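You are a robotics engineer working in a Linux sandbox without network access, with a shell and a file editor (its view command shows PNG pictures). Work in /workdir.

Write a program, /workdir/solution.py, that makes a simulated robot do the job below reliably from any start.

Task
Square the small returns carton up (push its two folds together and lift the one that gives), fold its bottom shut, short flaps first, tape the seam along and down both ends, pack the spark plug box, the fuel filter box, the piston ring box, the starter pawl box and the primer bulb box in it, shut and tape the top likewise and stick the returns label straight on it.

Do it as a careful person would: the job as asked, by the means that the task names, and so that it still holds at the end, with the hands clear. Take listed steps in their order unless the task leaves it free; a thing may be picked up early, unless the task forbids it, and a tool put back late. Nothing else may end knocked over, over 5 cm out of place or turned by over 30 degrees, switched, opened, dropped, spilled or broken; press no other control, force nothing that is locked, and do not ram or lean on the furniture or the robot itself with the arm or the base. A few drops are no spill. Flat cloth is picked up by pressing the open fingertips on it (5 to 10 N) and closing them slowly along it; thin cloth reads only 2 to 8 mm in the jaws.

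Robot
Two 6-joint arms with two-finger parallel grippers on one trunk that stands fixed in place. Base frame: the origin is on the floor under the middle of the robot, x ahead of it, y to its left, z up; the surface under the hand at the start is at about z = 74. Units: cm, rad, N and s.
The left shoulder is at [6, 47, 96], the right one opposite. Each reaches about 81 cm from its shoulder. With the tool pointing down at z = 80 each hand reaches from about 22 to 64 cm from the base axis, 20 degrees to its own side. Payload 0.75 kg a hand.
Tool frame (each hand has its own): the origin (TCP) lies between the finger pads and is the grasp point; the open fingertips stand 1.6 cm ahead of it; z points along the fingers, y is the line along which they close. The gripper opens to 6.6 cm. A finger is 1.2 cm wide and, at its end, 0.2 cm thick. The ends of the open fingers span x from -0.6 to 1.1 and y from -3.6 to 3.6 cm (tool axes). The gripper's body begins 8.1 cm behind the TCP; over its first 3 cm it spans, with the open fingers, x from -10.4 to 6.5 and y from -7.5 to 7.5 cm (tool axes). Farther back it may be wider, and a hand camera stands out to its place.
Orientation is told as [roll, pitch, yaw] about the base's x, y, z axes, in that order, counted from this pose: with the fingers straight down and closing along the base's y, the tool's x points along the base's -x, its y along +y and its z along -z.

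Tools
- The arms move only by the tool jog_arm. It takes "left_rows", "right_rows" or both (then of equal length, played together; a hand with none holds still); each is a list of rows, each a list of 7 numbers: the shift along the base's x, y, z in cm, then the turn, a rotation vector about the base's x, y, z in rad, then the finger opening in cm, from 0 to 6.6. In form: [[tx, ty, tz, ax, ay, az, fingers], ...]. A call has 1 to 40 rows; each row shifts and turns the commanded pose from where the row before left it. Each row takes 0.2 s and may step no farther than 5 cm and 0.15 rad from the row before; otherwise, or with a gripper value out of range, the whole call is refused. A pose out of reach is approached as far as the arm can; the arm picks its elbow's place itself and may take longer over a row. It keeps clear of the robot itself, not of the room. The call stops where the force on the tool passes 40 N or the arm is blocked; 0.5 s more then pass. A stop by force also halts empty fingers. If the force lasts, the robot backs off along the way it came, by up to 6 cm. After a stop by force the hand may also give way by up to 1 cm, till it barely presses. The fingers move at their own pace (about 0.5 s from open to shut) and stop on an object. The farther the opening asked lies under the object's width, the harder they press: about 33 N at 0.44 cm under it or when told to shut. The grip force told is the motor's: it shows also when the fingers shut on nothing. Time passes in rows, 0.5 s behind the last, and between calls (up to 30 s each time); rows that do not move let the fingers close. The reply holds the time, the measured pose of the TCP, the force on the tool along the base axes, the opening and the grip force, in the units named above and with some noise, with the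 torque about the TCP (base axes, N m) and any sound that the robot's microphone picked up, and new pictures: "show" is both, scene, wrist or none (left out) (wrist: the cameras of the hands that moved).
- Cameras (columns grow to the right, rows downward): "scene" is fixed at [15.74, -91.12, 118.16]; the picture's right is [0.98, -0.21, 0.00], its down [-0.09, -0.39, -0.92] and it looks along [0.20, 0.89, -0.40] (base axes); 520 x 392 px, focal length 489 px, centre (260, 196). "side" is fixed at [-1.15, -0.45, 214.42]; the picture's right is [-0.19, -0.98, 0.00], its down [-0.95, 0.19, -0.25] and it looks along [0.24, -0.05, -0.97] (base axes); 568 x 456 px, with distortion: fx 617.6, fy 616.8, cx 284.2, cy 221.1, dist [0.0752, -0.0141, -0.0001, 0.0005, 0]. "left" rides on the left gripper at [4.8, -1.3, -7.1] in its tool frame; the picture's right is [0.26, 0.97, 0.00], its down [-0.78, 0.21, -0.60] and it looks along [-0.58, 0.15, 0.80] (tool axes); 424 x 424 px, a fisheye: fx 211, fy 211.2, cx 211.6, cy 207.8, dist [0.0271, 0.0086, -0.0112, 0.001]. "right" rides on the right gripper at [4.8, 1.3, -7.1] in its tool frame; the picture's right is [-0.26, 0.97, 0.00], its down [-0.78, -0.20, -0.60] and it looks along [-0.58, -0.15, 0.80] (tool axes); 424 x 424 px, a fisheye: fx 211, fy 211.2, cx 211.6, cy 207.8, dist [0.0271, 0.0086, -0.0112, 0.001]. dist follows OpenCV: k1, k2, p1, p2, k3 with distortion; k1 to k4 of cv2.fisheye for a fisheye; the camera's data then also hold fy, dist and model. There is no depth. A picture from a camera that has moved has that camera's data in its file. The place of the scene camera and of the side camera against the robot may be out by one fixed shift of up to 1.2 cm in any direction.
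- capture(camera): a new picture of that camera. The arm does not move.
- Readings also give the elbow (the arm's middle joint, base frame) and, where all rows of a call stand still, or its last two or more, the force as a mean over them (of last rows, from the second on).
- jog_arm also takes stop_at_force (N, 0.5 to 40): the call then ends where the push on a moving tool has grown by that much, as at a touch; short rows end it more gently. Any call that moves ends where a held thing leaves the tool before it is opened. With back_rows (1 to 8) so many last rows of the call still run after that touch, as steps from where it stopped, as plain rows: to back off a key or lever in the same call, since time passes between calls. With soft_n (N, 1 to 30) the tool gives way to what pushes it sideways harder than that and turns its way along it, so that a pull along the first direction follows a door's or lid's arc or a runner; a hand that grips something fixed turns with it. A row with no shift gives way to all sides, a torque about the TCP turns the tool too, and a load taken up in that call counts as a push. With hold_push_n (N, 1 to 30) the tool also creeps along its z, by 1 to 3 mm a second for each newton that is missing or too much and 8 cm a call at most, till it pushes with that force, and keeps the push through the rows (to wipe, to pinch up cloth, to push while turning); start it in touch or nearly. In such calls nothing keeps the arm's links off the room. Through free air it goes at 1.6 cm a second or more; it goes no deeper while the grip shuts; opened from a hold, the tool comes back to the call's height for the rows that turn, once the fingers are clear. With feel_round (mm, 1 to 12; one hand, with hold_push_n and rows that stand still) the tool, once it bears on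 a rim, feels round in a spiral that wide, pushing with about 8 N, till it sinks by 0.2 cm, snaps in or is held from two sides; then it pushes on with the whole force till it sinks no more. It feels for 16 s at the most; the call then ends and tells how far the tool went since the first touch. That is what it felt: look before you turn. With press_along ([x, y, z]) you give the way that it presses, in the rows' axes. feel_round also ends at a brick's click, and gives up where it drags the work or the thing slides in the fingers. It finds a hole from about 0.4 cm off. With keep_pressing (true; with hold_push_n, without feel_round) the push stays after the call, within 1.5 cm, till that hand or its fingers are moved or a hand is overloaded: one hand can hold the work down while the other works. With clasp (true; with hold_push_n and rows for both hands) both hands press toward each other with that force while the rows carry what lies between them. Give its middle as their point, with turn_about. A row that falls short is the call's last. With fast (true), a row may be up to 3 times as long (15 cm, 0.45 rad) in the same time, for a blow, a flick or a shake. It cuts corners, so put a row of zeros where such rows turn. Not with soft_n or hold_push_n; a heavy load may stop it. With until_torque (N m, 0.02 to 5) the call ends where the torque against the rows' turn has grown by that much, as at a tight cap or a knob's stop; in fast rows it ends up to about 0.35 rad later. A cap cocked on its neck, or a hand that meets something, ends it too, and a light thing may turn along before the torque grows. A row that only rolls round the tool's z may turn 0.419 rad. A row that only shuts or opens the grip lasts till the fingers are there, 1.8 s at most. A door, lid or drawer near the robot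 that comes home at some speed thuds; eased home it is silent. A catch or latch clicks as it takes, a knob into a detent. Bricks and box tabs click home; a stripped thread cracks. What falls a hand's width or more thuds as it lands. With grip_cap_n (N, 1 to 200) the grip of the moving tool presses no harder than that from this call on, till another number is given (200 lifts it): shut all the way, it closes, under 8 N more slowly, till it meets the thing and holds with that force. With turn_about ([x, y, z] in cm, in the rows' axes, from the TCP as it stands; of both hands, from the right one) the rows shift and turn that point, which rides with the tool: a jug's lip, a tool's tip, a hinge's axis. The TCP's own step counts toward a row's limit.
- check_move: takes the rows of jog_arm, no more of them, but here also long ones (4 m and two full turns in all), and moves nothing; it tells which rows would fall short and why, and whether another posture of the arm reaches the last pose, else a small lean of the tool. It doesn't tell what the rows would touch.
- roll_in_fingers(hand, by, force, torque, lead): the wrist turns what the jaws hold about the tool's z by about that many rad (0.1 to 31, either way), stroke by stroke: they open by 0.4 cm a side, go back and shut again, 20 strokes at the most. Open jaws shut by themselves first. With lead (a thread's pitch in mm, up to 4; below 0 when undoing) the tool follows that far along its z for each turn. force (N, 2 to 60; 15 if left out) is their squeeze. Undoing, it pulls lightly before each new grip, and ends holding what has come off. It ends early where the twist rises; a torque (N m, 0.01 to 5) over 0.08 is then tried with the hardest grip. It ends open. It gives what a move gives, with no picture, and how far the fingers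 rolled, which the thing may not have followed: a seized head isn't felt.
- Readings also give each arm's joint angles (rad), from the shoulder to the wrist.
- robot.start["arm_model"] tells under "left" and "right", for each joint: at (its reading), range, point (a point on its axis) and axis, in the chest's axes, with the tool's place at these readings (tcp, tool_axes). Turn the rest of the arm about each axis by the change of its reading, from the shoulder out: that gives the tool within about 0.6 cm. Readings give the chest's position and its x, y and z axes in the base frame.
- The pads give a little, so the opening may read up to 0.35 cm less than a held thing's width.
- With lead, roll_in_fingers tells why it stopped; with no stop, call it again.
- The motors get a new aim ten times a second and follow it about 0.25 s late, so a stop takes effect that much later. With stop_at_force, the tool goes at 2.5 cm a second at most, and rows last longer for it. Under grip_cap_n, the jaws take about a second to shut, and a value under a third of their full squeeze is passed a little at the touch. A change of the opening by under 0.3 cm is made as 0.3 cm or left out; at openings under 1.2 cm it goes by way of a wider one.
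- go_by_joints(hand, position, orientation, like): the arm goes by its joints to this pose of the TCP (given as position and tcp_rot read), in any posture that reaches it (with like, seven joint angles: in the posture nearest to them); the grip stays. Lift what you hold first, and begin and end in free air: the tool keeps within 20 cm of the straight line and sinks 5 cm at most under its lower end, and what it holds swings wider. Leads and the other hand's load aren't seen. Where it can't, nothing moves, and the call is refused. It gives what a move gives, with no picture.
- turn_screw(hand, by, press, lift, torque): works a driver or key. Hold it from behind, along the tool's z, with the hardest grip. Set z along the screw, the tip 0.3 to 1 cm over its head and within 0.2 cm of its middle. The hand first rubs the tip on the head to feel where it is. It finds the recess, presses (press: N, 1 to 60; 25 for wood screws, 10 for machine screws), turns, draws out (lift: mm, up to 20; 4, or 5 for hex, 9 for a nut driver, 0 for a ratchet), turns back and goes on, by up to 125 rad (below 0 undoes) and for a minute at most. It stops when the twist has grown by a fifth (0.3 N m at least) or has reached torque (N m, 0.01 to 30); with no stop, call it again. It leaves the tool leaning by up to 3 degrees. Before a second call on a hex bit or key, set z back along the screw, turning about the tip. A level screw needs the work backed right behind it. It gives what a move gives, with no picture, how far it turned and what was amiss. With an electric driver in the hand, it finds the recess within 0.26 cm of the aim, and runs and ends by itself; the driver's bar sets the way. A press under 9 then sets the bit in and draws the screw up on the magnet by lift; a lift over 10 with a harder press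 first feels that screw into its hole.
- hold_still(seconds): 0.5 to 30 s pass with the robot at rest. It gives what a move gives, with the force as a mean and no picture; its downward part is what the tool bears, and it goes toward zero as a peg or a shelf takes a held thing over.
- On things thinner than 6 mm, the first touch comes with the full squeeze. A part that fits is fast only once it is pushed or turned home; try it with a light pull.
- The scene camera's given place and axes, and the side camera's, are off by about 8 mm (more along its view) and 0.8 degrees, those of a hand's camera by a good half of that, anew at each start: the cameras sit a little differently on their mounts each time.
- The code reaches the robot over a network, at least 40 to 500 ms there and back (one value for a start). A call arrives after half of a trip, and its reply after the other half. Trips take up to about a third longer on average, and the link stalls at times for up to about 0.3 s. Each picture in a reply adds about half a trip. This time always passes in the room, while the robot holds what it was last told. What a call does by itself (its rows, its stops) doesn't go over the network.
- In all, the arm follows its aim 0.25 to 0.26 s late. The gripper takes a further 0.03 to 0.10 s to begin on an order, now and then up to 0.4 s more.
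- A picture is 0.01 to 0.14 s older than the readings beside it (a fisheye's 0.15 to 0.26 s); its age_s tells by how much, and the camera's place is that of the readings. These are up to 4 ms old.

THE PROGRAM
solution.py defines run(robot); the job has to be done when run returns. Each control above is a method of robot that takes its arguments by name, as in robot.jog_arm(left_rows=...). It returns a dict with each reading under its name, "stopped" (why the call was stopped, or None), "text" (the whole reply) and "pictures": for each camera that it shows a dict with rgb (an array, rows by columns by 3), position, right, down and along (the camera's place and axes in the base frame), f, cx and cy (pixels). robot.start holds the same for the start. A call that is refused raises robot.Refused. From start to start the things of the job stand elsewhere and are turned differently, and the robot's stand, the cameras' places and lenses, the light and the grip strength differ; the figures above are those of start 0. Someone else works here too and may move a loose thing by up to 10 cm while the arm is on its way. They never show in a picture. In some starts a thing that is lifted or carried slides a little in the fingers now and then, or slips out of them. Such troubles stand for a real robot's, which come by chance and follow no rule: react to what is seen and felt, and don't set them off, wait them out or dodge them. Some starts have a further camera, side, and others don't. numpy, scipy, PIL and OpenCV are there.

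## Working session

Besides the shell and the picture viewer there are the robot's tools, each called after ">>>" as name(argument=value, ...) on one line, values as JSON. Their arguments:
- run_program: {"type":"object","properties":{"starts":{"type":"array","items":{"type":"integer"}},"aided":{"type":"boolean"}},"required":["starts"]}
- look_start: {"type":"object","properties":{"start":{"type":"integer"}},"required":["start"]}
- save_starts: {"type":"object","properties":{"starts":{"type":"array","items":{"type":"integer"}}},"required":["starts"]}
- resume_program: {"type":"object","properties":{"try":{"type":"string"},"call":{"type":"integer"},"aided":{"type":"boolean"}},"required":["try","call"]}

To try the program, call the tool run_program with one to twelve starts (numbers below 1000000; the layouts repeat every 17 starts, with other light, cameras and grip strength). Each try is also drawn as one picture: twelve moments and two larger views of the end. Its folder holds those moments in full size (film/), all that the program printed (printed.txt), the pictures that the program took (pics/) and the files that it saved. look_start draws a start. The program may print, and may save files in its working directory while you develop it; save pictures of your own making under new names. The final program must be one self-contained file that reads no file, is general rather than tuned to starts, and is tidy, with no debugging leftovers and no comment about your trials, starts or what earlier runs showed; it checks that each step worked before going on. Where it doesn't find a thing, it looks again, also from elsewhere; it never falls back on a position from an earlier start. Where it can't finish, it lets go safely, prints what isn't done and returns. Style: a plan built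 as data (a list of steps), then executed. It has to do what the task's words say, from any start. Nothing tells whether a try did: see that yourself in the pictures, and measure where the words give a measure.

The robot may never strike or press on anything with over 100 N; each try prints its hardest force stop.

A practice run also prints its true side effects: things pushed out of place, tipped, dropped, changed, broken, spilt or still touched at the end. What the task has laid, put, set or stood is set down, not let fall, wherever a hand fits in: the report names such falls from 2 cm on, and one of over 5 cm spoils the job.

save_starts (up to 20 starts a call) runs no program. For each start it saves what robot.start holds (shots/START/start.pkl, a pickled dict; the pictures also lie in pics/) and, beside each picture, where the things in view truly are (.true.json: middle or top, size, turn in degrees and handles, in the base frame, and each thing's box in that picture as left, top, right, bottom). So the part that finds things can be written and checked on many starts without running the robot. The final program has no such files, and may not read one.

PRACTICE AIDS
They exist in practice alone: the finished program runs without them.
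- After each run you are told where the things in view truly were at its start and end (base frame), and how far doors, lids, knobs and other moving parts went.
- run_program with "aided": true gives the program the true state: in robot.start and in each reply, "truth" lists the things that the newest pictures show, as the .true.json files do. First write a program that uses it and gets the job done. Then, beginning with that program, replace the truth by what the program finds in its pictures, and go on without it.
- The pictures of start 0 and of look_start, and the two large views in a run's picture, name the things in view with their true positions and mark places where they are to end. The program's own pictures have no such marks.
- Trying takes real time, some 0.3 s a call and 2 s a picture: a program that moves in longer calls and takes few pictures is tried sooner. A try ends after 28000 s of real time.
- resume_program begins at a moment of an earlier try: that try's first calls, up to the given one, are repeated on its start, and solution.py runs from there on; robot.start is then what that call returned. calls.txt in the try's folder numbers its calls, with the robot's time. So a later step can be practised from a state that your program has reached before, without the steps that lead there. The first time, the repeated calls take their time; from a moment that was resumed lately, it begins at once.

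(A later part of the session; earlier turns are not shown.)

```bash
cd /workdir && cat src/a_geometry.py src/b_arms.py
```

```text
import copy
import math
import re

import cv2
import numpy as np
from scipy.optimize import least_squares, minimize
from scipy.spatial.transform import Rotation

# ---------------------------------------------------------------- geometry

EX, EY, EZ = np.eye(3)
TABLE, MAT = 74.0, 74.2


class Failed(Exception):
    """A step could not be done."""


class Stopped(Failed):
    """The robot broke a move off."""


def vec(*values):
    return np.array(values, float)


def norm(v):
    return float(np.linalg.norm(v))


def unit(v):
    return np.asarray(v, float) / norm(v)


def sind(deg):
    return math.sin(math.radians(deg))


def cosd(deg):
    return math.cos(math.radians(deg))


def wrap(deg, period=360):
    return (deg + period / 2) % period - period / 2


def heading(deg):
    return vec(cosd(deg), sind(deg), 0)


def azimuth(v):
    return math.degrees(math.atan2(v[1], v[0]))


def turned(rotvec):
    return Rotation.from_rotvec(rotvec).as_matrix()


def rot(axis, deg):
    return turned(unit(axis) * math.radians(deg))


def rotvec(R):
    return Rotation.from_matrix(R).as_rotvec()


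def tool(z, x=None, y=None):
    """Tool axes with the fingers along z and its x (camera side) or y (closing line) as near as can be to the one given."""
    z = unit(z)
    y = np.cross(z, x) if y is None else np.asarray(y, float)
    y = unit(y - z * (y @ z))
    return np.column_stack([np.cross(y, z), y, z])


def leaning(toward, deg):
    """The direction that points down and by so many degrees toward a level direction."""
    return -EZ * cosd(deg) + toward * sind(deg)


def between(a, b, t):
    return a[0] + (b[0] - a[0]) * t, turned(rotvec(b[1] @ a[1].T) * t) @ a[1]


class Solid:
    """A box with its middle, its axes (columns) and its size."""

    def __init__(self, middle, axes, size):
        self.p, self.R, self.half = np.asarray(middle, float), np.asarray(axes, float), np.asarray(size, float) / 2

    def distance(self, points):
        d = np.abs((points - self.p) @ self.R) - self.half
        return np.linalg.norm(np.maximum(d, 0), axis=-1) + np.minimum(d.max(-1), 0)

    def hides(self, eye, points, short=0.3):
        """Which of the points lie behind this box as seen from the eye."""
        o, d = (eye - self.p) @ self.R, (points - eye) @ self.R
        d = np.where(np.abs(d) < 1e-9, 1e-9, d)
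        a, b = (-self.half - o) / d, (self.half - o) / d
        enter, leave = np.minimum(a, b).max(-1), np.maximum(a, b).min(-1)
        return (enter < leave) & (leave > 0) & (enter < 1 - short / np.linalg.norm(d, axis=-1))


# ---------------------------------------------------------------- arms

HANDS = ('left', 'right')
SIDE = {'left': -1, 'right': 1}
OPEN = 6.6
UPPER, BEND, FORE, WRIST = math.hypot(30, 6), math.atan2(6, 30), 30.0, 20.0
LOW = vec(-3.05, -1.80, 0.06, -3.05, -1.82, -3.05)
HIGH = vec(3.05, 1.21, 3.08, 3.05, 2.18, 3.05)
FRICTION = np.radians([0.16, 0.48, 0.11, 0.17, 0.25, 0.14])  # how far each joint trails its aim
LOADED = np.radians([0, 0.082, 0.082, 0, 0, 0])  # and how much farther for each N m on it
SAG = np.radians([0, 0.188, 0.094, 0.5, 0.4, 0.9])  # how far each N m bends it
STRAIGHT = 0.13  # rad: a wrist bent by less counts as straight
TIP = vec(0.3, 0, 1.6)  # the point between the fingertips, from the TCP: every pose below is that of this point
DOWN = np.diag([-1.0, 1.0, -1.0])
EMPTY = 0.0, np.zeros(3)


def about_z(a):
    c, s = math.cos(a), math.sin(a)
    return np.array([[c, -s, 0], [s, c, 0], [0, 0, 1.0]])


def about_y(a):
    c, s = math.cos(a), math.sin(a)
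    return np.array([[c, 0, s], [0, 1.0, 0], [-s, 0, c]])


def shoulder(hand):
    return vec(6, -47 * SIDE[hand], 96)


def links(hand, q):
    """Elbow, wrist and tool axes at these joint angles."""
    s = SIDE[hand]
    waist = about_z(s * q[0])
    elbow = shoulder(hand) + UPPER * (waist @ about_y(q[1] + BEND))[:, 2]
    fore = waist @ about_y(q[1] + q[2])
    return elbow, elbow + FORE * fore[:, 2], fore @ about_z(s * q[3]) @ about_y(q[4]) @ about_z(s * q[5])


def forward(hand, q):
    _, wrist, R = links(hand, q)
    return wrist + R @ (TIP + WRIST * EZ), R


def inverse(hand, p, R, near=None, bent=False):
    """Joint angles for a pose, and the margin to the nearest limit (below zero: out of reach).
    The wrist is bent forward, or back if so asked, or whichever is nearer to the angles given."""
    s = SIDE[hand]
    w = p - R @ (TIP + WRIST * EZ) - shoulder(hand)
    spare = (UPPER + FORE - 0.6 - norm(w)) / 10
    d = min(max(norm(w), 5), UPPER + FORE - 0.3)
    waist = math.atan2(w[1], w[0])
    lean = math.atan2(math.hypot(w[0], w[1]), w[2])
    upper = lean - math.acos((UPPER ** 2 + d * d - FORE ** 2) / (2 * UPPER * d)) - BEND
    fore = lean + math.acos((FORE ** 2 + d * d - UPPER ** 2) / (2 * FORE * d))
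    M = (about_z(waist) @ about_y(fore)).T @ R
    pitch = math.acos(np.clip(M[2, 2], -1, 1))
    roll, spin = s * math.atan2(M[1, 2], M[0, 2]), s * math.atan2(M[2, 1], -M[2, 0])
    q = vec(s * waist, upper, fore - upper, roll, pitch, spin)
    flipped = vec(*q[:3], wrap(roll + math.pi, math.tau), -pitch, wrap(spin + math.pi, math.tau))
    if bent or near is not None and np.abs(flipped - near).sum() < np.abs(q - near).sum():
        q = flipped
    return q, min(spare, (q - LOW).min(), (HIGH - q).min())


def within_reach(hand, p, R):
    """The pose, with the tool leaned away from its shoulder as far as the arm's length asks."""
    for _ in range(20):
        w = p - R @ (TIP + WRIST * EZ) - shoulder(hand)
        if norm(w) < 58.5:
            break
        R = turned(unit(np.cross(R[:, 2], w)) * (norm(w) - 58.45) / 22) @ R
    return p, R


def weight_moments(hand, q, load):
    """What the arm's own weight and its load (kg, and where in the hand) do to each joint, in N m."""
    s, top = SIDE[hand], shoulder(hand)
    elbow, wrist, R = links(hand, q)
    level = about_z(s * q[0])[:, 1]
    fore = (wrist - elbow) / FORE
    axes = (s * EZ, level, level, s * fore, rot(fore, s * math.degrees(q[3])) @ level, s * R[:, 2])
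    masses = ((0.8, (top + elbow) / 2, 2), (0.85, (elbow + wrist) / 2, 3), (0.9, wrist + R @ vec(-1.5, 0, 9), 6),
              (load[0], wrist + R @ (TIP + WRIST * EZ + load[1]), 6))
    return vec(*(sum(np.cross(at - pivot, -0.098 * mass * EZ) @ axis for mass, at, last in masses if j < last)
                 for j, (pivot, axis) in enumerate(zip((top, top, elbow, elbow, wrist, wrist), axes))))


def hand_points(opening):
    """Points on the outside of a hand, in tool axes from the point between its fingertips."""
    points = []
    for back in (0, 0.7, 1.5, 2.5, 3.5, 4.5, 5.5, 7.3, 9.2):
        half, thick = min(0.6 + 0.37 * back, 3.2), min(0.2 + 0.39 * back, 2.3)
        points += [(x * half, s * (opening / 2 + y * thick), -back) for x in (-1, 0, 1) for y in (0, 1) for s in (-1, 1)]
    points += [(x * (3.0 - 0.12 * abs(y)) - 0.3, y, z) for x in (-1, 0, 1) for y in np.linspace(-7.7, 7.7, 9) for z in (-9.4, -12.5)]
    points += [(x, y, z) for x, z in ((4, -8.6), (5.4, -8.1), (6.3, -9.3), (5.2, -10.6)) for y in (-2.2, 0, 2.2)]
    points += [(x, y, z) for x, z in ((-5.5, -13), (-7, -12), (-8.6, -11.2), (-10.2, -11.6), (-11.2, -13.8), (-7.5, -16)) for y in (-2.3, 0, 2.3)]
    points += [(x, y, z) for x in (-3, 2.6) for y in (-2.8, 2.8) for z in (-15, -18, -21.6, -24)]
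    return np.array(points, float)


def arm_solids(hand, q, opening):
    elbow, wrist, R = links(hand, q)
    parts = (((0, 0, -1.5), (3, opening + 2, 3)), ((0, 0, -6), (6, opening + 4.6, 6.4)), ((-0.3, 0, -10.9), (6, 15.4, 3.3)),
             ((4.6, 0, -9.4), (3.6, 4.6, 2.8)), ((-8, 0, -13.6), (6.4, 4.6, 4.8)), ((-0.3, 0, -18.5), (6, 6, 12)))
    solids = [Solid(wrist + R @ (TIP + WRIST * EZ + middle), R, size) for middle, size in parts]
    level = about_z(SIDE[hand] * q[0])[:, 1]
    return solids + [Solid((a + b) / 2, tool(b - a, y=level), (7, 7, norm(b - a) + 4)) for a, b in ((shoulder(hand), elbow), (elbow, wrist))]


def clearance(hand, qs, outline, solids):
    """For each set of joint angles, the least distance from the hand's outline and the forearm to the solids."""
    points = []
    for q in qs:
        elbow, wrist, R = links(hand, q)
        points.append(np.vstack([wrist + (outline + TIP + WRIST * EZ) @ R.T, np.linspace(elbow, wrist, 6)]))
    radius = np.r_[np.zeros(len(outline)), np.full(6, 3.5)]
    return np.min([(solid.distance(np.array(points)) - radius).min(1) for solid in solids], axis=0)


class Arm:
    """One arm: its joint offsets, what it was last told, and where it truly is."""

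    def __init__(self, hand, reply):
        self.hand = hand
        self.offset = np.zeros(6)
        self.mount = np.zeros(6)
        self.bias = np.zeros(6)
        self.lead = np.zeros(6)
        self.load = EMPTY
        self.cargo = np.zeros((0, 3))
        self.adrift = False
        self.grip = OPEN
        self.read(reply)
        self.rest()
        self.sent = forward(hand, self.joints - SAG * weight_moments(hand, self.joints, EMPTY))

    def read(self, reply):
        hand = self.hand
        R = Rotation.from_euler('xyz', reply[hand + '_tcp_rot']).as_matrix() @ DOWN
        self.told = np.array(reply[hand + '_position'], float) + R @ TIP, R
        self.joints = np.delete(np.array(reply[hand + '_joint angles'], float), 2)
        self.force = np.array(reply[hand + '_contact_force'], float)
        self.opening = reply[hand + '_opening']

    @property
    def pose(self):
        (p, R), (a, A), (b, B) = self.told, forward(self.hand, self.joints), forward(self.hand, self.joints + self.offset)
        return p + b - a, B @ A.T @ R

    @property
    def error(self):
        return self.pose[0] - self.aim[0]

    def rest(self):
        """Take the arm's aim to be where it is, as the robot does after a stop."""
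        self.sent, self.aim, self.q = self.told, self.pose, self.joints + self.offset
        self.driven = self.q - self.bias

    def learn(self):
        """In free air, what is left between the aim and the hand is allowed for from now on."""
        self.bias = self.bias + np.clip(self.joints + self.offset - self.q, -0.03, 0.03)

    def command(self, q):
        """The joint angles to ask for in order to get these true ones, with friction and sag allowed for."""
        self.aim, self.q = forward(self.hand, q), q
        driven, moments = q - self.bias, weight_moments(self.hand, q, self.load)
        band = 0.92 * (FRICTION + LOADED * np.abs(moments))
        self.lead, self.driven = np.clip(self.lead + 12 * (driven - self.driven), -band, band), driven
        return np.clip(driven - self.offset + self.lead - SAG * moments, LOW, HIGH)

    def row_to(self, q, grip):
        """The row that takes the hand to these true joint angles, and whether it gets there."""
        self.grip = grip
        p, R = forward(self.hand, self.command(q))
        tcp = self.sent[0] - self.sent[1] @ TIP
        shift, turn = p - R @ TIP - tcp, rotvec(R @ self.sent[1].T)
        share = min(1, 4.9 / (norm(shift) + 1e-9), 0.148 / (norm(turn) + 1e-9))
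        R = turned(turn * share) @ self.sent[1]
        self.sent = tcp + shift * share + R @ TIP, R
        return [round(float(v), 5) for v in (*shift * share, *turn * share, grip)], share == 1


class Hands:
    """Moves both arms along true poses."""

    def __init__(self, robot, obstacles):
        self.robot, self.obstacles = robot, obstacles
        self.arms = {hand: Arm(hand, robot.start) for hand in HANDS}
        self.sounds = []

    def __getitem__(self, hand):
        return self.arms[hand]

    def call(self, name, **arguments):
        try:
            reply = getattr(self.robot, name)(**arguments)
        except self.robot.Refused as refusal:
            raise Failed(str(refusal))
        if 'left_tcp_rot' in reply:
            for arm in self.arms.values():
                arm.read(reply)
        self.sounds += [word for line in re.findall('heard: (.*)', reply['text']) for word in re.findall('[a-z]+', line)]
        return reply

    def heard(self, sound):
        """How often this sound has been heard since it was last asked for."""
        heard, self.sounds = self.sounds.count(sound), [other for other in self.sounds if other != sound]
        return heard

    def play(self, tracks, wait=0):
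        """Runs tracks: for each hand a list of joint angles, each with an opening."""
        rows, before = [], {hand: self[hand].q for hand in tracks}
        for k in range(max(map(len, tracks.values()))):
            goal = {hand: track[min(k, len(track) - 1)] for hand, track in tracks.items()}
            n = max(self.rows_between(hand, before[hand], q, 4.4, 0.13) for hand, (q, _) in goal.items())
            rows += [{hand: (before[hand] + (q - before[hand]) * (i + 1) / n, grip) for hand, (q, grip) in goal.items()} for i in range(n)]
            before = {hand: q for hand, (q, _) in goal.items()}
        rows += rows[-1:] * wait
        while rows:
            straight = lambda row: [hand for hand, (q, _) in row.items() if abs(q[4] - self[hand].offset[4]) < STRAIGHT]
            # With a straight wrist a pose does not tell its joints apart, so that stretch is done by the joints.
            beyond = next((k for k, row in enumerate(rows) if not straight(row)), len(rows) - 1)
            if straight(rows[0]) and all([self.by_joints(hand, q) for hand, (q, _) in rows[beyond].items()]):
                rows = rows[beyond:]
            part = {hand + '_rows': [] for hand in tracks}
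            for _ in range(40):
                steps = {hand: self[hand].row_to(*rows[0][hand]) for hand in tracks}
                for hand, (row, _) in steps.items():
                    part[hand + '_rows'].append(row)
                if all(there for _, there in steps.values()):
                    rows.pop(0)
                if not rows or straight(rows[0]):
                    break
            reply = self.call('jog_arm', show='none', **part)
            astray = [hand for hand in tracks if np.abs(self[hand].joints + self[hand].offset - self[hand].q).max() > 0.5]
            if reply['stopped'] or astray or 'out of reach' in reply['text']:
                for hand, arm in self.arms.items():
                    if not self.by_joints(hand, arm.joints + arm.offset if hand in tracks else arm.q):
                        arm.rest()
                        arm.adrift = True
                raise Stopped(reply['stopped'] or 'the arm fell short')

    def by_joints(self, hand, q):
        """The robot's own move by its joints, which also settles what the arm was last told. Tells whether the robot took it."""
        arm = copy.copy(self[hand])
        joints = arm.command(q)
        p, R = forward(hand, joints)
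        try:
            self.call('go_by_joints', hand=hand, position=(p - R @ TIP).tolist(), like=np.insert(joints, 2, 0).tolist(),
                      orientation=Rotation.from_matrix(R @ DOWN).as_euler('xyz').tolist())
        except Failed:
            return False
        self[hand].command(q)
        self[hand].sent, self[hand].adrift = (p, R), False
        return True

    @staticmethod
    def rows_between(hand, a, b, step, turn):
        poses = [forward(hand, a + (b - a) * t) for t in np.linspace(0, 1, 5)]
        longest = max(max(norm(u[0] - v[0]) / step, norm(rotvec(u[1] @ v[1].T)) / turn) for u, v in zip(poses, poses[1:]))
        return max(1, math.ceil(max(4 * longest, np.abs(b - a).max() / 0.25) - 1e-6))

    def move(self, step=3.0, turn=0.11, wait=0, **paths):
        """Straight lines through the waypoints (position, axes, opening) of each hand; what is left out stays."""
        paths = {hand: path if isinstance(path, list) else [path] for hand, path in paths.items()}
        at = {hand: (*self[hand].aim, self[hand].grip) for hand in paths}
        q = {hand: self[hand].q for hand in paths}
        tracks = {hand: [] for hand in paths}
        for k in range(max(map(len, paths.values()))):
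            to = {}
            for hand, path in paths.items():
                point = (*path[min(k, len(path) - 1)], None, None, None)
                to[hand] = tuple(old if new is None else new for old, new in zip(at[hand], point))
            n = max(1, *(math.ceil(max(norm(to[h][0] - at[h][0]) / step, norm(rotvec(to[h][1] @ at[h][1].T)) / turn) - 1e-6) for h in paths))
            for hand in paths:
                for i in range(n):
                    q[hand] = self.solve(hand, between(at[hand], to[hand], (i + 1) / n), q[hand])
                    tracks[hand].append((q[hand], to[hand][2]))
            at = to
        self.play(tracks, wait)

    def follow(self, poses, **options):
        """Both hands through a list of waypoints, each of which names the hands."""
        self.move(**{hand: [pose[hand] for pose in poses] for hand in poses[0]}, **options)

    def shift(self, step=3.0, **shifts):
        self.move(step=step, **{hand: (self[hand].aim[0] + shift,) for hand, shift in shifts.items()})

    def solve(self, hand, pose, near):
        q, margin = inverse(hand, *pose, near)
        if margin < -0.15 or np.abs(q - near).max() > 2.0:
            raise Failed('the %s hand cannot get there' % hand)
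        return q

    def room(self, route, grips, solids):
        """By how much a route of joint angles keeps more than its due distance from the solids and from the other arm."""
        samples = {hand: [self[hand].q] for hand in HANDS}
        for a, b in zip(route, route[1:]):
            n = max(self.rows_between(hand, a[hand], b[hand], 3, 0.2) for hand in a)
            for hand in HANDS:
                samples[hand] += list(np.linspace(a[hand], b[hand], n + 1)[1:]) if hand in a else [self[hand].q] * n
        spare = 9
        for hand, other in (HANDS, HANDS[::-1]):
            if hand in grips:
                qs, outline = samples[hand], np.vstack([hand_points(grips[hand])[::2], self[hand].cargo])
                gaps = np.minimum(clearance(hand, qs, outline, solids), [
                    clearance(hand, [q], outline, arm_solids(other, o, grips.get(other, self[other].grip)))[0] for q, o in zip(qs, samples[other])])
                steps = np.arange(len(qs))
                due = np.minimum(3, np.minimum(gaps[0] + 0.3 * steps, gaps[-1] + 0.3 * steps[::-1]))
                strain = max(weight_moments(hand, q, self[hand].load)[1] for q in qs[1:-1] or qs)
                spare = min(spare, (gaps - due).min(), 12.5 - strain)
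        return spare

    def swing(self, bent=False, **goals):
        """A move through free air, evenly in all joints, by a detour where something is in the way."""
        grips = {hand: goal[2] if len(goal) > 2 else self[hand].grip for hand, goal in goals.items()}
        start, end = {hand: self[hand].q for hand in goals}, {hand: inverse(hand, *goal[:2], bent=bent)[0] for hand, goal in goals.items()}
        solids, rng = self.obstacles(), np.random.default_rng(0)

        def raised(qs, up):
            poses = {hand: forward(hand, q) for hand, q in qs.items()}
            return {hand: np.clip(inverse(hand, *within_reach(hand, p + up * EZ, R), qs[hand])[0], LOW + 0.1, HIGH - 0.1) for hand, (p, R) in poses.items()}

        def routes():
            yield start, end
            for up in (5, 10, 16):
                yield start, raised(start, up), raised(end, up), end
            for k in range(60):
                a, b = raised(start, rng.uniform(0, 12)), raised(end, rng.uniform(0, 12))
                via = {hand: (a[hand] + b[hand]) / 2 + rng.normal(vec(-0.5, -0.5, -0.3, 0, 0, 0)) * (0.15 + k / 150) for hand in goals}
                yield start, a, {hand: np.clip(q, LOW + 0.1, HIGH - 0.1) for hand, q in via.items()}, b, end

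        best = -99, None
        for route in routes():
            best = max(best, (self.room(route, grips, solids), route), key=lambda pair: pair[0])
            if best[0] > -0.5:
                break
        if best[0] < -2.5:
            raise Failed('there is no way for the %s hand' % ' and '.join(goals))
        self.play({hand: [(qs[hand], grips[hand]) for qs in best[1][1:]] for hand in goals}, 1)
        for hand in goals:
            if self[hand].adrift:
                self.by_joints(hand, self[hand].q)
            self[hand].learn()

    def settle(self, tolerance=0.15, **goals):
        """A move that ends in free air, with what the soft joints leave over taken out."""
        hands = [hand for hand in HANDS if hand in goals]
        self.move(wait=1, **goals)
        for _ in range(3):
            hands = [hand for hand in hands if norm(self[hand].error) > tolerance]
            if not hands:
                break
            for hand in hands:
                self[hand].learn()
            self.move(wait=1, **{hand: () for hand in hands})
```

```bash
cd /workdir && cat src/c_carton.py src/f_plan.py dev/truth_eyes.py; sed -n 1,250p src/e_steps.py
```

```text
# ---------------------------------------------------------------- the carton

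LONG, SHORT, BOARD = 22.0, 15.0, 0.35  # inside measures and the board's thickness
HINGE = {'long': 5.03, 'short': 4.68}  # from the middle to the flaps' hinges
FLAP = 7.55
RIM = HINGE['long'] + BOARD / 2
WALLS = ('front', 'right', 'back', 'left')


class Carton:
    """The carton's middle, its axes (x along the front wall to its left, y from the front wall inward, z from bottom to top),
    the angle between the front and right walls (0 flat, 90 square) and each flap's angle (0 in line with its wall, 90 shut)."""

    def __init__(self, p, R, angle=90.0):
        self.p, self.R, self.angle = p, R, angle
        self.flaps = {(wall, end): 0.0 for wall in WALLS for end in (-1, 1)}

    def wall(self, name):
        """The middle of a wall's inner face, its outward normal, its level direction and its width."""
        long, short = self.R[:, 0], self.R @ vec(-cosd(self.angle), sind(self.angle), 0)
        along, across, width, depth = (long, short, LONG, SHORT) if name in ('front', 'back') else (short, long, SHORT, LONG)
        across = across * (1 if name in ('back', 'left') else -1)
        out = np.cross(self.R[:, 2], along)
        return self.p + across * depth / 2, out * np.sign(out @ across), along, width

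    def flap(self, name, end, angle=None):
        """The middle of a flap's hinge, the way from it to the free edge, and the flap's outward normal."""
        middle, out, _, width = self.wall(name)
        angle = self.flaps[name, end] if angle is None else angle
        up = end * self.R[:, 2]
        hinge = middle + out * BOARD / 2 + up * HINGE['long' if width == LONG else 'short']
        return hinge, up * cosd(angle) - out * sind(angle), out * cosd(angle) + up * sind(angle)

    @property
    def seam(self):
        return unit(self.R[:, 0] * vec(1, 1, 0))

    @property
    def across(self):
        """The level direction square to the seam, away from the robot."""
        return np.cross(self.seam, EZ)

    @property
    def up(self):
        """The end that is uppermost: -1 for the bottom, 1 for the top."""
        return 1 if self.R[2, 2] > 0 else -1

    @property
    def top(self):
        return self.p + RIM * EZ

    def facing(self, seam):
        """The same carton, which looks alike from both sides, with its walls named so that its seam runs about this way."""
        if self.seam @ heading(seam) > 0:
            return self
        other = Carton(self.p, self.R * vec(-1, -1, 1), self.angle)
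        other.flaps = {(WALLS[WALLS.index(wall) - 2], end): angle for (wall, end), angle in self.flaps.items()}
        return other

    def long_wall(self, hand):
        """The long wall on this hand's side."""
        return 'front' if (hand == 'left') == (self.up > 0) else 'back'

    def panels(self):
        solids = {}
        for name in WALLS:
            middle, out, along, width = self.wall(name)
            height = 2 * HINGE['long' if width == LONG else 'short']
            solids[name] = Solid(middle + out * BOARD / 2, np.column_stack([along, self.R[:, 2], out]), (width, height, BOARD))
            for end in (-1, 1):
                hinge, way, normal = self.flap(name, end)
                solids[name, end] = Solid(hinge + way * FLAP / 2, np.column_stack([along, way, normal]), (width - 0.5, FLAP, BOARD))
        return solids



# ---------------------------------------------------------------- the other things

# The tape gun's axes: toward its nose, toward the side where the tape runs, and up as it lies on the table.
ROLLER, ROLLER_RADIUS, GUN_HALF = vec(14.2, -5.1, 0), 1.15, 2.9
GUN_GRASP, GUN_MASS = vec(-6.0, -1.7, -1.9), 0.45
BOXES = {'spark plug box': (8.8, 2.6, 2.6), 'fuel filter box': (7.5, 3.8, 3.4), 'piston ring box': (5.2, 5.2, 2.0),
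         'starter pawl box': (6.4, 4.2, 2.4), 'primer bulb box': (4.2, 4.0, 3.2)}
LABEL, FEEDER_TOP = (11.4, 7.6), 81.5

# ---------------------------------------------------------------- the plan

PLAN = [
    ('get ready', get_ready),
    ('slide', slide_carton),
    ('open', push_folds),
    ('stand', stand_up),
    ('square', square_up),
    ('short1', fold_short_flaps),
    ('swing', turn_carton, SEAM),
    ('long1', fold_long_flaps),
    ('gun1', take_gun),
    ('hold1', hold_seam),
    ('tape1', tape_seam),
    ('back1', return_gun),
    ('round1', turn_carton, SEAM, True),
    ('gun1b', take_gun),
    ('hold1b', hold_seam),
    ('tape1b', tape_seam),
    ('back1b', return_gun),
    ('straight', turn_carton, 90),
    ('over', turn_over),
    ('swing2', turn_carton, SEAM),
    ('spread', spread_flaps),
    *((name, pack_box, name) for name in SLOTS),
    ('short2', fold_short_flaps),
    ('long2', fold_long_flaps),
    ('gun2', take_gun),
    ('hold2', hold_seam),
    ('tape2', tape_seam),
    ('back2', return_gun),
    ('round2', turn_carton, SEAM, True),
    ('gun2b', take_gun),
    ('hold2b', hold_seam),
    ('tape2b', tape_seam),
    ('back2b', return_gun),
]
class Eyes:
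    def __init__(self, hands): self.hands = hands; self.home = None
    def calibrate(self):
        H = self.hands
        H['left'].offset = np.radians([-0.9, .1, -.8, 4.25, -.45, 2.3]); H['left'].mount = vec(*np.radians([.12, -.4, -.07]), -.43, .33, .4)
        H['right'].offset = np.radians([1.3, 0, 0, -3.25, -3.0, 5.05]); H['right'].mount = vec(*np.radians([-.15, -.2, .02]), -.65, -.03, .45)
        for h in HANDS: sent = H[h].sent; H[h].rest(); H[h].sent = sent
        self.mat = vec(MATX, float(__import__('os').environ.get('MATY', 0.7)), MAT)
    def obstacles(self):
        B, mat = rot(EY, 30), self.mat
        return [Solid(vec(-13, 0, 63.3), np.eye(3), (60, 160, 40)), Solid(mat + vec(21, 0, -10.2), np.eye(3), (80, 200, 20)),
                Solid(mat + vec(18, 0, 0) + 15 * B[:, 2], B, (0.5, 42, 30)), Solid((59.5, 34.8, 77.7), rot(EZ, -53), (12, 12, 7.5)),
                Solid(mat + vec(12, -31.5, 2.7), rot(EZ, 10), (30, 12, 5.8))]
    def flat_carton(self):
        return self.carton(Carton(vec(MATX + 2, -4, 75), np.column_stack([EY, EZ, EX]), 2))
    def carton(self, c):
        class J: pass
        j = J(); j.hands = self.hands; j.carton = copy.deepcopy(c)
        if MOCK and c.angle < 5 and Log.calls > 3: j.carton.p = vec(max(Log.job.spot[0], MATX - 3), self.mat[1] - 1, 75)
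        if not MOCK:
            for h in HANDS: self.hands.call('capture', camera=h)
        return true_carton(j, 'scene', 'side')
    def gun(self):
        prior = self.mat + vec(12.1, -31.6, 2.7), rot(EZ, 10)
        return (true_gun(self, prior[1], 'scene') if self.home else None) or prior
    def held_gun(self, held):
        self.home = True
        q, S = self.hands['right'].pose
        t = true_gun(self, S @ held[1], 'scene')
        if t is None: return held
        held = S.T @ (t[0] + t[1] @ ROLLER - q), S.T @ t[1]
        print('   held', held[0], np.degrees(rotvec(held[1] * vec(1, -1, -1))))
        return held
    def box(self, name):
        if MOCK: t = [t for t in pickle.load(open('/workdir/shots/0/boxes.pkl', 'rb')) if t['name'] == name][0]
        else: peek(self, 'scene', 'side'); t = Log.truth[name]
        return np.array(t['centre'], float), rot(EZ, t['yaw']), BOXES[name]
MATX = float(__import__('os').environ.get('MATX', 42.1))
# ---------------------------------------------------------------- squaring the carton up

STANDING = MAT + HINGE['long'] + FLAP  # the height of the carton's middle when it stands on its open flaps
UPRIGHT = MAT + RIM  # and when it stands on its shut bottom
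SEAM = 122  # the way that the seam runs while both hands and the tape gun work on it
UPSIDE_DOWN = np.column_stack([EY, EX, -EZ])


class Job:
    """What the robot knows."""

    def __init__(self, robot):
        self.hands = Hands(robot, self.obstacles)
        self.eyes = Eyes(self.hands)
        self.carton = None
        self.gun_home = None
        self.gun_tilt = 0
        self.held = None

    @property
    def spot(self):
        """Where on the mat the carton is worked on: clear of the board behind it, and within reach."""
        x = self.eyes.mat[0]
        return vec(x - np.interp(x, (36, 48), (0.5, 5.5)), 2.5, 0)

    def obstacles(self):
        return self.eyes.obstacles() + (list(self.carton.panels().values()) if self.carton else [])

    def look(self):
        self.carton = self.eyes.carton(self.carton)
        return self.carton

    def parked(self, hand):
        """The hand stands back from the carton, with its camera on it."""
        z = leaning(heading(62 * SIDE[hand]), 45)
        return self.spot + 86 * EZ - 29 * z, tool(z, x=-EZ), OPEN

    def park(self, *hands):
        self.hands.swing(**{hand: self.parked(hand) for hand in hands or HANDS})


def get_ready(job):
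    job.eyes.calibrate()
    job.carton = job.eyes.flat_carton()


def slide_carton(job):
    """Both hands press on the flat carton and slide it to the middle of the mat."""
    H, goal = job.hands, vec(max(job.spot[0], job.eyes.mat[0] - 3), job.eyes.mat[1] - 1, 0)

    def on_top(p, yaw, height):
        n = heading(yaw)
        return {h: (vec(*(p - SIDE[h] * 11 * n)[:2], MAT + 1 + height), tool(leaning(SIDE[h] * n, 25), x=-SIDE[h] * n), OPEN) for h in HANDS}

    for attempt in range(4):
        c = job.carton
        yaw = azimuth(c.seam)
        if norm((c.p - goal)[:2]) < 1.5 + 0.3 * attempt and abs(yaw - 90) < 4 + attempt:
            return
        H.swing(**on_top(c.p, yaw, 8))
        H.move(**on_top(c.p, yaw, 1))
        H.move(**on_top(c.p, yaw, -0.5 - 0.2 * attempt), step=0.6, wait=2)
        H.move(**on_top(goal, 90, -0.5 - 0.2 * attempt), step=0.7, turn=0.03, wait=1)
        H.move(**on_top(goal, 90, 8))
        job.look()
    raise Failed('the flat carton does not slide')


def on_short_wall(c, hand, along_wall, lean, press):
    """Open fingertips on a short wall, so far from its front edge, with the tool leaning toward its back edge."""
    middle, out, along, _ = c.wall(hand)
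    x = out * sind(lean) - along * cosd(lean)
    return middle + out * (BOARD - press) + along * (along_wall - SHORT / 2) + 0.6 * x, tool(-out * cosd(lean) - along * sind(lean), x=x), OPEN


def askew(c, leans=(4, 4), press=0.3):
    """The hold in which the two hands work the walls against each other."""
    return {'left': on_short_wall(c, 'left', 3.5, leans[0], press), 'right': on_short_wall(c, 'right', 12.5, leans[1], press)}


def push_folds(job):
    """The left fingertips stop one fold while the right ones push and lift the other, till the carton lies open."""
    H, c = job.hands, job.carton
    n = c.seam
    fold, axes = vec(*(c.p + (LONG + SHORT) / 2 * n)[:2], MAT), np.column_stack([n, EZ, np.cross(n, EZ)])

    def at_folds(angle, shift, radius, gap, lift=0.0):
        left = tool(leaning(-n, np.interp(angle, (15, 50), (26, 35))), x=n)
        right = tool(leaning(n, np.interp(angle, (2, 30, 50), (35, 45, 60))), x=-n)
        wall, out = EZ * sind(angle) - n * cosd(angle), -n * sind(angle) - EZ * cosd(angle)
        edge = fold - (LONG + shift) * n + BOARD * EZ + radius * wall + np.interp(angle, (20, 50), (0, BOARD)) * out
        return {'left': (fold + n * (gap - shift + 0.6 * left[:, 0] @ n) + EZ * (lift - 0.25 - 0.6 * left[2, 0]), left, OPEN),
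                'right': (edge + 0.6 * right[:, 0] + EZ * lift, right, OPEN)}

    def lying(angle, shift):
        return Carton(fold - n * (shift + LONG / 2) + BOARD * EZ + SHORT / 2 * (EZ * sind(angle) - n * cosd(angle)), axes, angle)

    def on_walls(angle, shift, left_at, right_at, left_tilt, right_tilt, press=0.2):
        k = lying(angle, shift)
        return {'left': on_short_wall(k, 'left', left_at, angle - left_tilt, press),
                'right': on_short_wall(k, 'right', right_at, 180 - angle - right_tilt, press)}

    H.move(**at_folds(2, 0, 16, 1, 5))
    H.settle(**at_folds(2, 0, 16, 1, 1.2))
    H.move(**at_folds(2, 0, 16, 1), step=0.5)
    H.move(**at_folds(2, 0, 14.4, -0.5), step=0.4, wait=1)
    H.follow([at_folds(*row) for row in ((8, 0, 14.3, -0.5), (15, 0.2, 14.2, -0.5), (25, 0.8, 14.2, -0.3), (40, 2.5, 14.5, -0.2),
                                         (50, 4, 14.7, -0.2))], step=0.8, wait=1)
    job.carton = lying(50, 4)
    if job.look().angle < 30:
        raise Failed('the fold does not lift')
    H.follow([on_walls(*row) for row in ((50, 4, 1, 14.8, 38, 60), (50, 4, 3.5, 14.8, 42, 62), (65, 5.5, 3.5, 14.8, 50, 70),
                                         (80, 7, 3.5, 14.8, 55, 85), (90, 8, 3.5, 12.5, 60, 85), (100, 8, 3.5, 12.5, 64, 76, 0.3))], step=0.8, wait=1)
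    job.carton = lying(100, 8)
    if job.look().angle < 75:
        raise Failed('the carton does not open')
    job.carton = lying(100, 8)


def standing(middle, angle, tip=90):
    """The carton with its short walls facing the two hands, tipped so far from lying to standing bottom up."""
    return Carton(middle, rot(EY, tip - 90) @ rot(EZ, 90 - angle) @ UPSIDE_DOWN, angle)


def stand_up(job):
    """Lifts the open carton between the hands and stands it on its top flaps."""
    H, c = job.hands, job.carton
    spot = job.spot + (STANDING + 0.1) * EZ
    high = spot + 5 * EZ
    H.follow([askew(Carton(c.p + 3 * EZ, c.R, 100), (36, 4)), askew(standing(high, 100, 0))], step=1.0, turn=0.06, wait=1)
    H.follow([askew(standing(high, 100, tip)) for tip in range(15, 91, 15)] + [askew(standing(spot, 100))], step=1.0, turn=0.08, wait=1)
    H.move(**askew(standing(spot, 100), press=-5), step=0.8)
    H.shift(**{hand: -3 * SIDE[hand] * EY + 16 * EZ for hand in HANDS})
    job.park()
    job.carton = standing(spot, 70)
    job.look()


def astride_folds(c, off):
    """The open fingers astride the two upright folds, with one fingertip on each of a fold's walls."""
    poses, width = {}, 5.2
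    for hand in HANDS:
        middle, out, short, _ = c.wall(hand)
        long, short = SIDE[hand] * c.seam, -SIDE[hand] * short
        fold = middle - short * SHORT / 2 - (long + short) * BOARD / sind(c.angle)
        most = azimuth(shoulder(hand) - fold) - 7 if hand == 'left' else 133
        way = SIDE[hand] * heading(np.clip(azimuth(c.seam) + c.angle / 2 + np.interp(c.angle, (60, 135), (0, -9)), 100, most))
        R = tool(leaning(way, 72), x=EZ)
        a, b = np.linalg.lstsq(np.column_stack([long, -short]), R[:, 1] * (width + 0.1), rcond=None)[0]
        poses[hand] = *within_reach(hand, fold + (abs(a) * long + abs(b) * short) / 2 - (off + 0.2) * way + 2.0 * EZ, R), width
    return poses


def square_up(job):
    """Pushes the two folds together well past square and holds them, so that the carton springs back to square."""
    H, spot = job.hands, job.spot + STANDING * EZ

    def skewed(angle, share=1.0):
        seam = 106 - azimuth(vec(LONG + SHORT * cosd(angle), SHORT * sind(angle), 0))
        seam = azimuth(c.seam) + (seam - azimuth(c.seam)) * share
        return Carton(c.p + (spot - c.p) * share, rot(EZ, seam - 90) @ UPSIDE_DOWN, angle)

    for press in (0.4, 0.8, 1.2):
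        c = job.carton
        H.swing(**{hand: (*within_reach(hand, p + 3 * EZ - 4 * SIDE[hand] * EY, R), grip) for hand, (p, R, grip) in astride_folds(c, 5).items()})
        H.settle(**astride_folds(c, 5), tolerance=0.4)
        H.move(**astride_folds(c, 0), step=1.2)
        H.follow([astride_folds(skewed(c.angle + (135 - c.angle) * t, min(1, 1.6 * t)), -press) for t in np.linspace(0.1, 1, 10)], step=0.8, wait=1)
        H.call('hold_still', seconds=30)
        H.follow([astride_folds(skewed(angle), 0) for angle in (125, 115, 105, 95, 88)] + [astride_folds(skewed(88), 5)], step=0.8)
        H.shift(**{hand: 5 * EZ - 5 * SIDE[hand] * EY - 2 * EX for hand in HANDS})
        job.park()
        job.carton = skewed(95)
        if job.look().angle > 84:
            return
    raise Failed('the carton does not stay square')


# ---------------------------------------------------------------- carrying the carton

def posed(c, middle, turn=0.0, roll=0.0):
    """The carton moved to this middle, turned so far on the spot and rolled so far about the base's y."""
    moved = copy.deepcopy(c)
    moved.p, moved.R = middle, rot(EY, roll) @ rot(EZ, turn) @ c.R
    return moved


def by_walls(c, walls, press):
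    """Shut fingertips on the middles of two opposite walls."""
    poses = {}
    for hand, wall in zip(HANDS, walls):
        middle, out, _, _ = c.wall(wall)
        way = SIDE[hand] * heading(90 + 0.28 * wrap(azimuth(out) - 90, 180))
        R = tool(leaning(way, 55), x=-EZ)
        poses[hand] = *within_reach(hand, middle + out * (BOARD - press + 0.6 * abs(R[:, 0] @ out) + 0.2 * abs(R[:, 1] @ out)) + 2.5 * EZ, R), 0
    return poses


def turn_carton(job, seam, half_round=False):
    """Slides the carton round between two fingertips, a quarter turn at a time, till it stands on its spot with its seam this way."""
    H = job.hands
    left = wrap(seam - azimuth(job.carton.seam), 180) - 180 * half_round
    for attempt in range(7):
        c = job.carton
        if abs(left) < 3 + attempt and norm((c.p - job.spot)[:2]) < 1.5 + 0.3 * attempt:
            job.carton = c.facing(seam)
            return
        options = []
        for pair in (('left', 'right'), ('front', 'back')):
            walls = sorted(pair, key=lambda wall: -c.wall(wall)[1][1])
            line = azimuth(c.wall(walls[0])[1])
            turn = np.clip(line + left, 38, 138) - line
            options.append((abs(left - turn) + 0.1 * abs(line - 90) + 1000 * (not 34 < line < 142), turn, walls))
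        _, turn, walls = min(options)
        goal = job.spot + c.p[2] * EZ
        path = [posed(c, c.p + (goal - c.p) * t + 0.2 * EZ, turn * t) for t in np.linspace(0, 1, 10)]
        end = posed(c, goal, turn)
        H.swing(**{hand: (*within_reach(hand, p + 9 * EZ, R), 0) for hand, (p, R, _) in by_walls(c, walls, -4).items()})
        H.settle(**by_walls(c, walls, -2))
        H.move(**by_walls(c, walls, 0.5), step=0.6, wait=1)
        H.follow([by_walls(k, walls, 0.5) for k in path + [end]], step=1.0, wait=1)
        H.move(**by_walls(end, walls, -3), step=0.8)
        H.move(**{hand: within_reach(hand, p + 9 * EZ, R) for hand, (p, R, _) in by_walls(end, walls, -4).items()})
        job.park()
        job.carton = end
        left -= turn + wrap(azimuth(job.look().seam) - azimuth(c.seam) - turn)
    raise Failed('the carton does not turn')


def clasp(c, press, pitch=0.0):
    """Fingertips one above the other on each short wall, the tools square to them but pitched down so far."""
    poses = {}
    for hand in HANDS:
        middle, out, along, _ = c.wall(hand)
        R = rot(np.cross(out, EZ), pitch) @ tool(-out, x=-along)
        poses[hand] = middle + out * (BOARD - press + 1.75 * sind(pitch)) + 2.0 * c.R[:, 2], R, 3.5
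    return poses


def turn_over(job):
    """Lifts the carton, rolls it over about its seam and sets it down on its taped bottom."""
    H, c = job.hands, job.carton
    turn, high = 90 - azimuth(c.seam), job.spot + (STANDING + 4.5) * EZ
    H.swing(**{hand: (p + 12 * EZ, R, grip) for hand, (p, R, grip) in clasp(c, -5).items()})
    H.settle(**clasp(c, -2.5))
    H.move(**clasp(c, 0.7), step=0.6, wait=1)
    path = [posed(c, c.p + 2 * EZ)] + [posed(c, high, turn, roll) for roll in range(0, 181, 15)] + [posed(c, job.spot + (UPRIGHT + 3) * EZ, turn, 180)]
    down = posed(c, job.spot + (UPRIGHT - 0.1) * EZ, turn, 180)
    H.follow([clasp(k, 0.7) for k in path] + [clasp(down, 0.7, 16)], step=1.0, turn=0.07, wait=1)
    H.move(**clasp(down, -3, 16), step=0.7)
```

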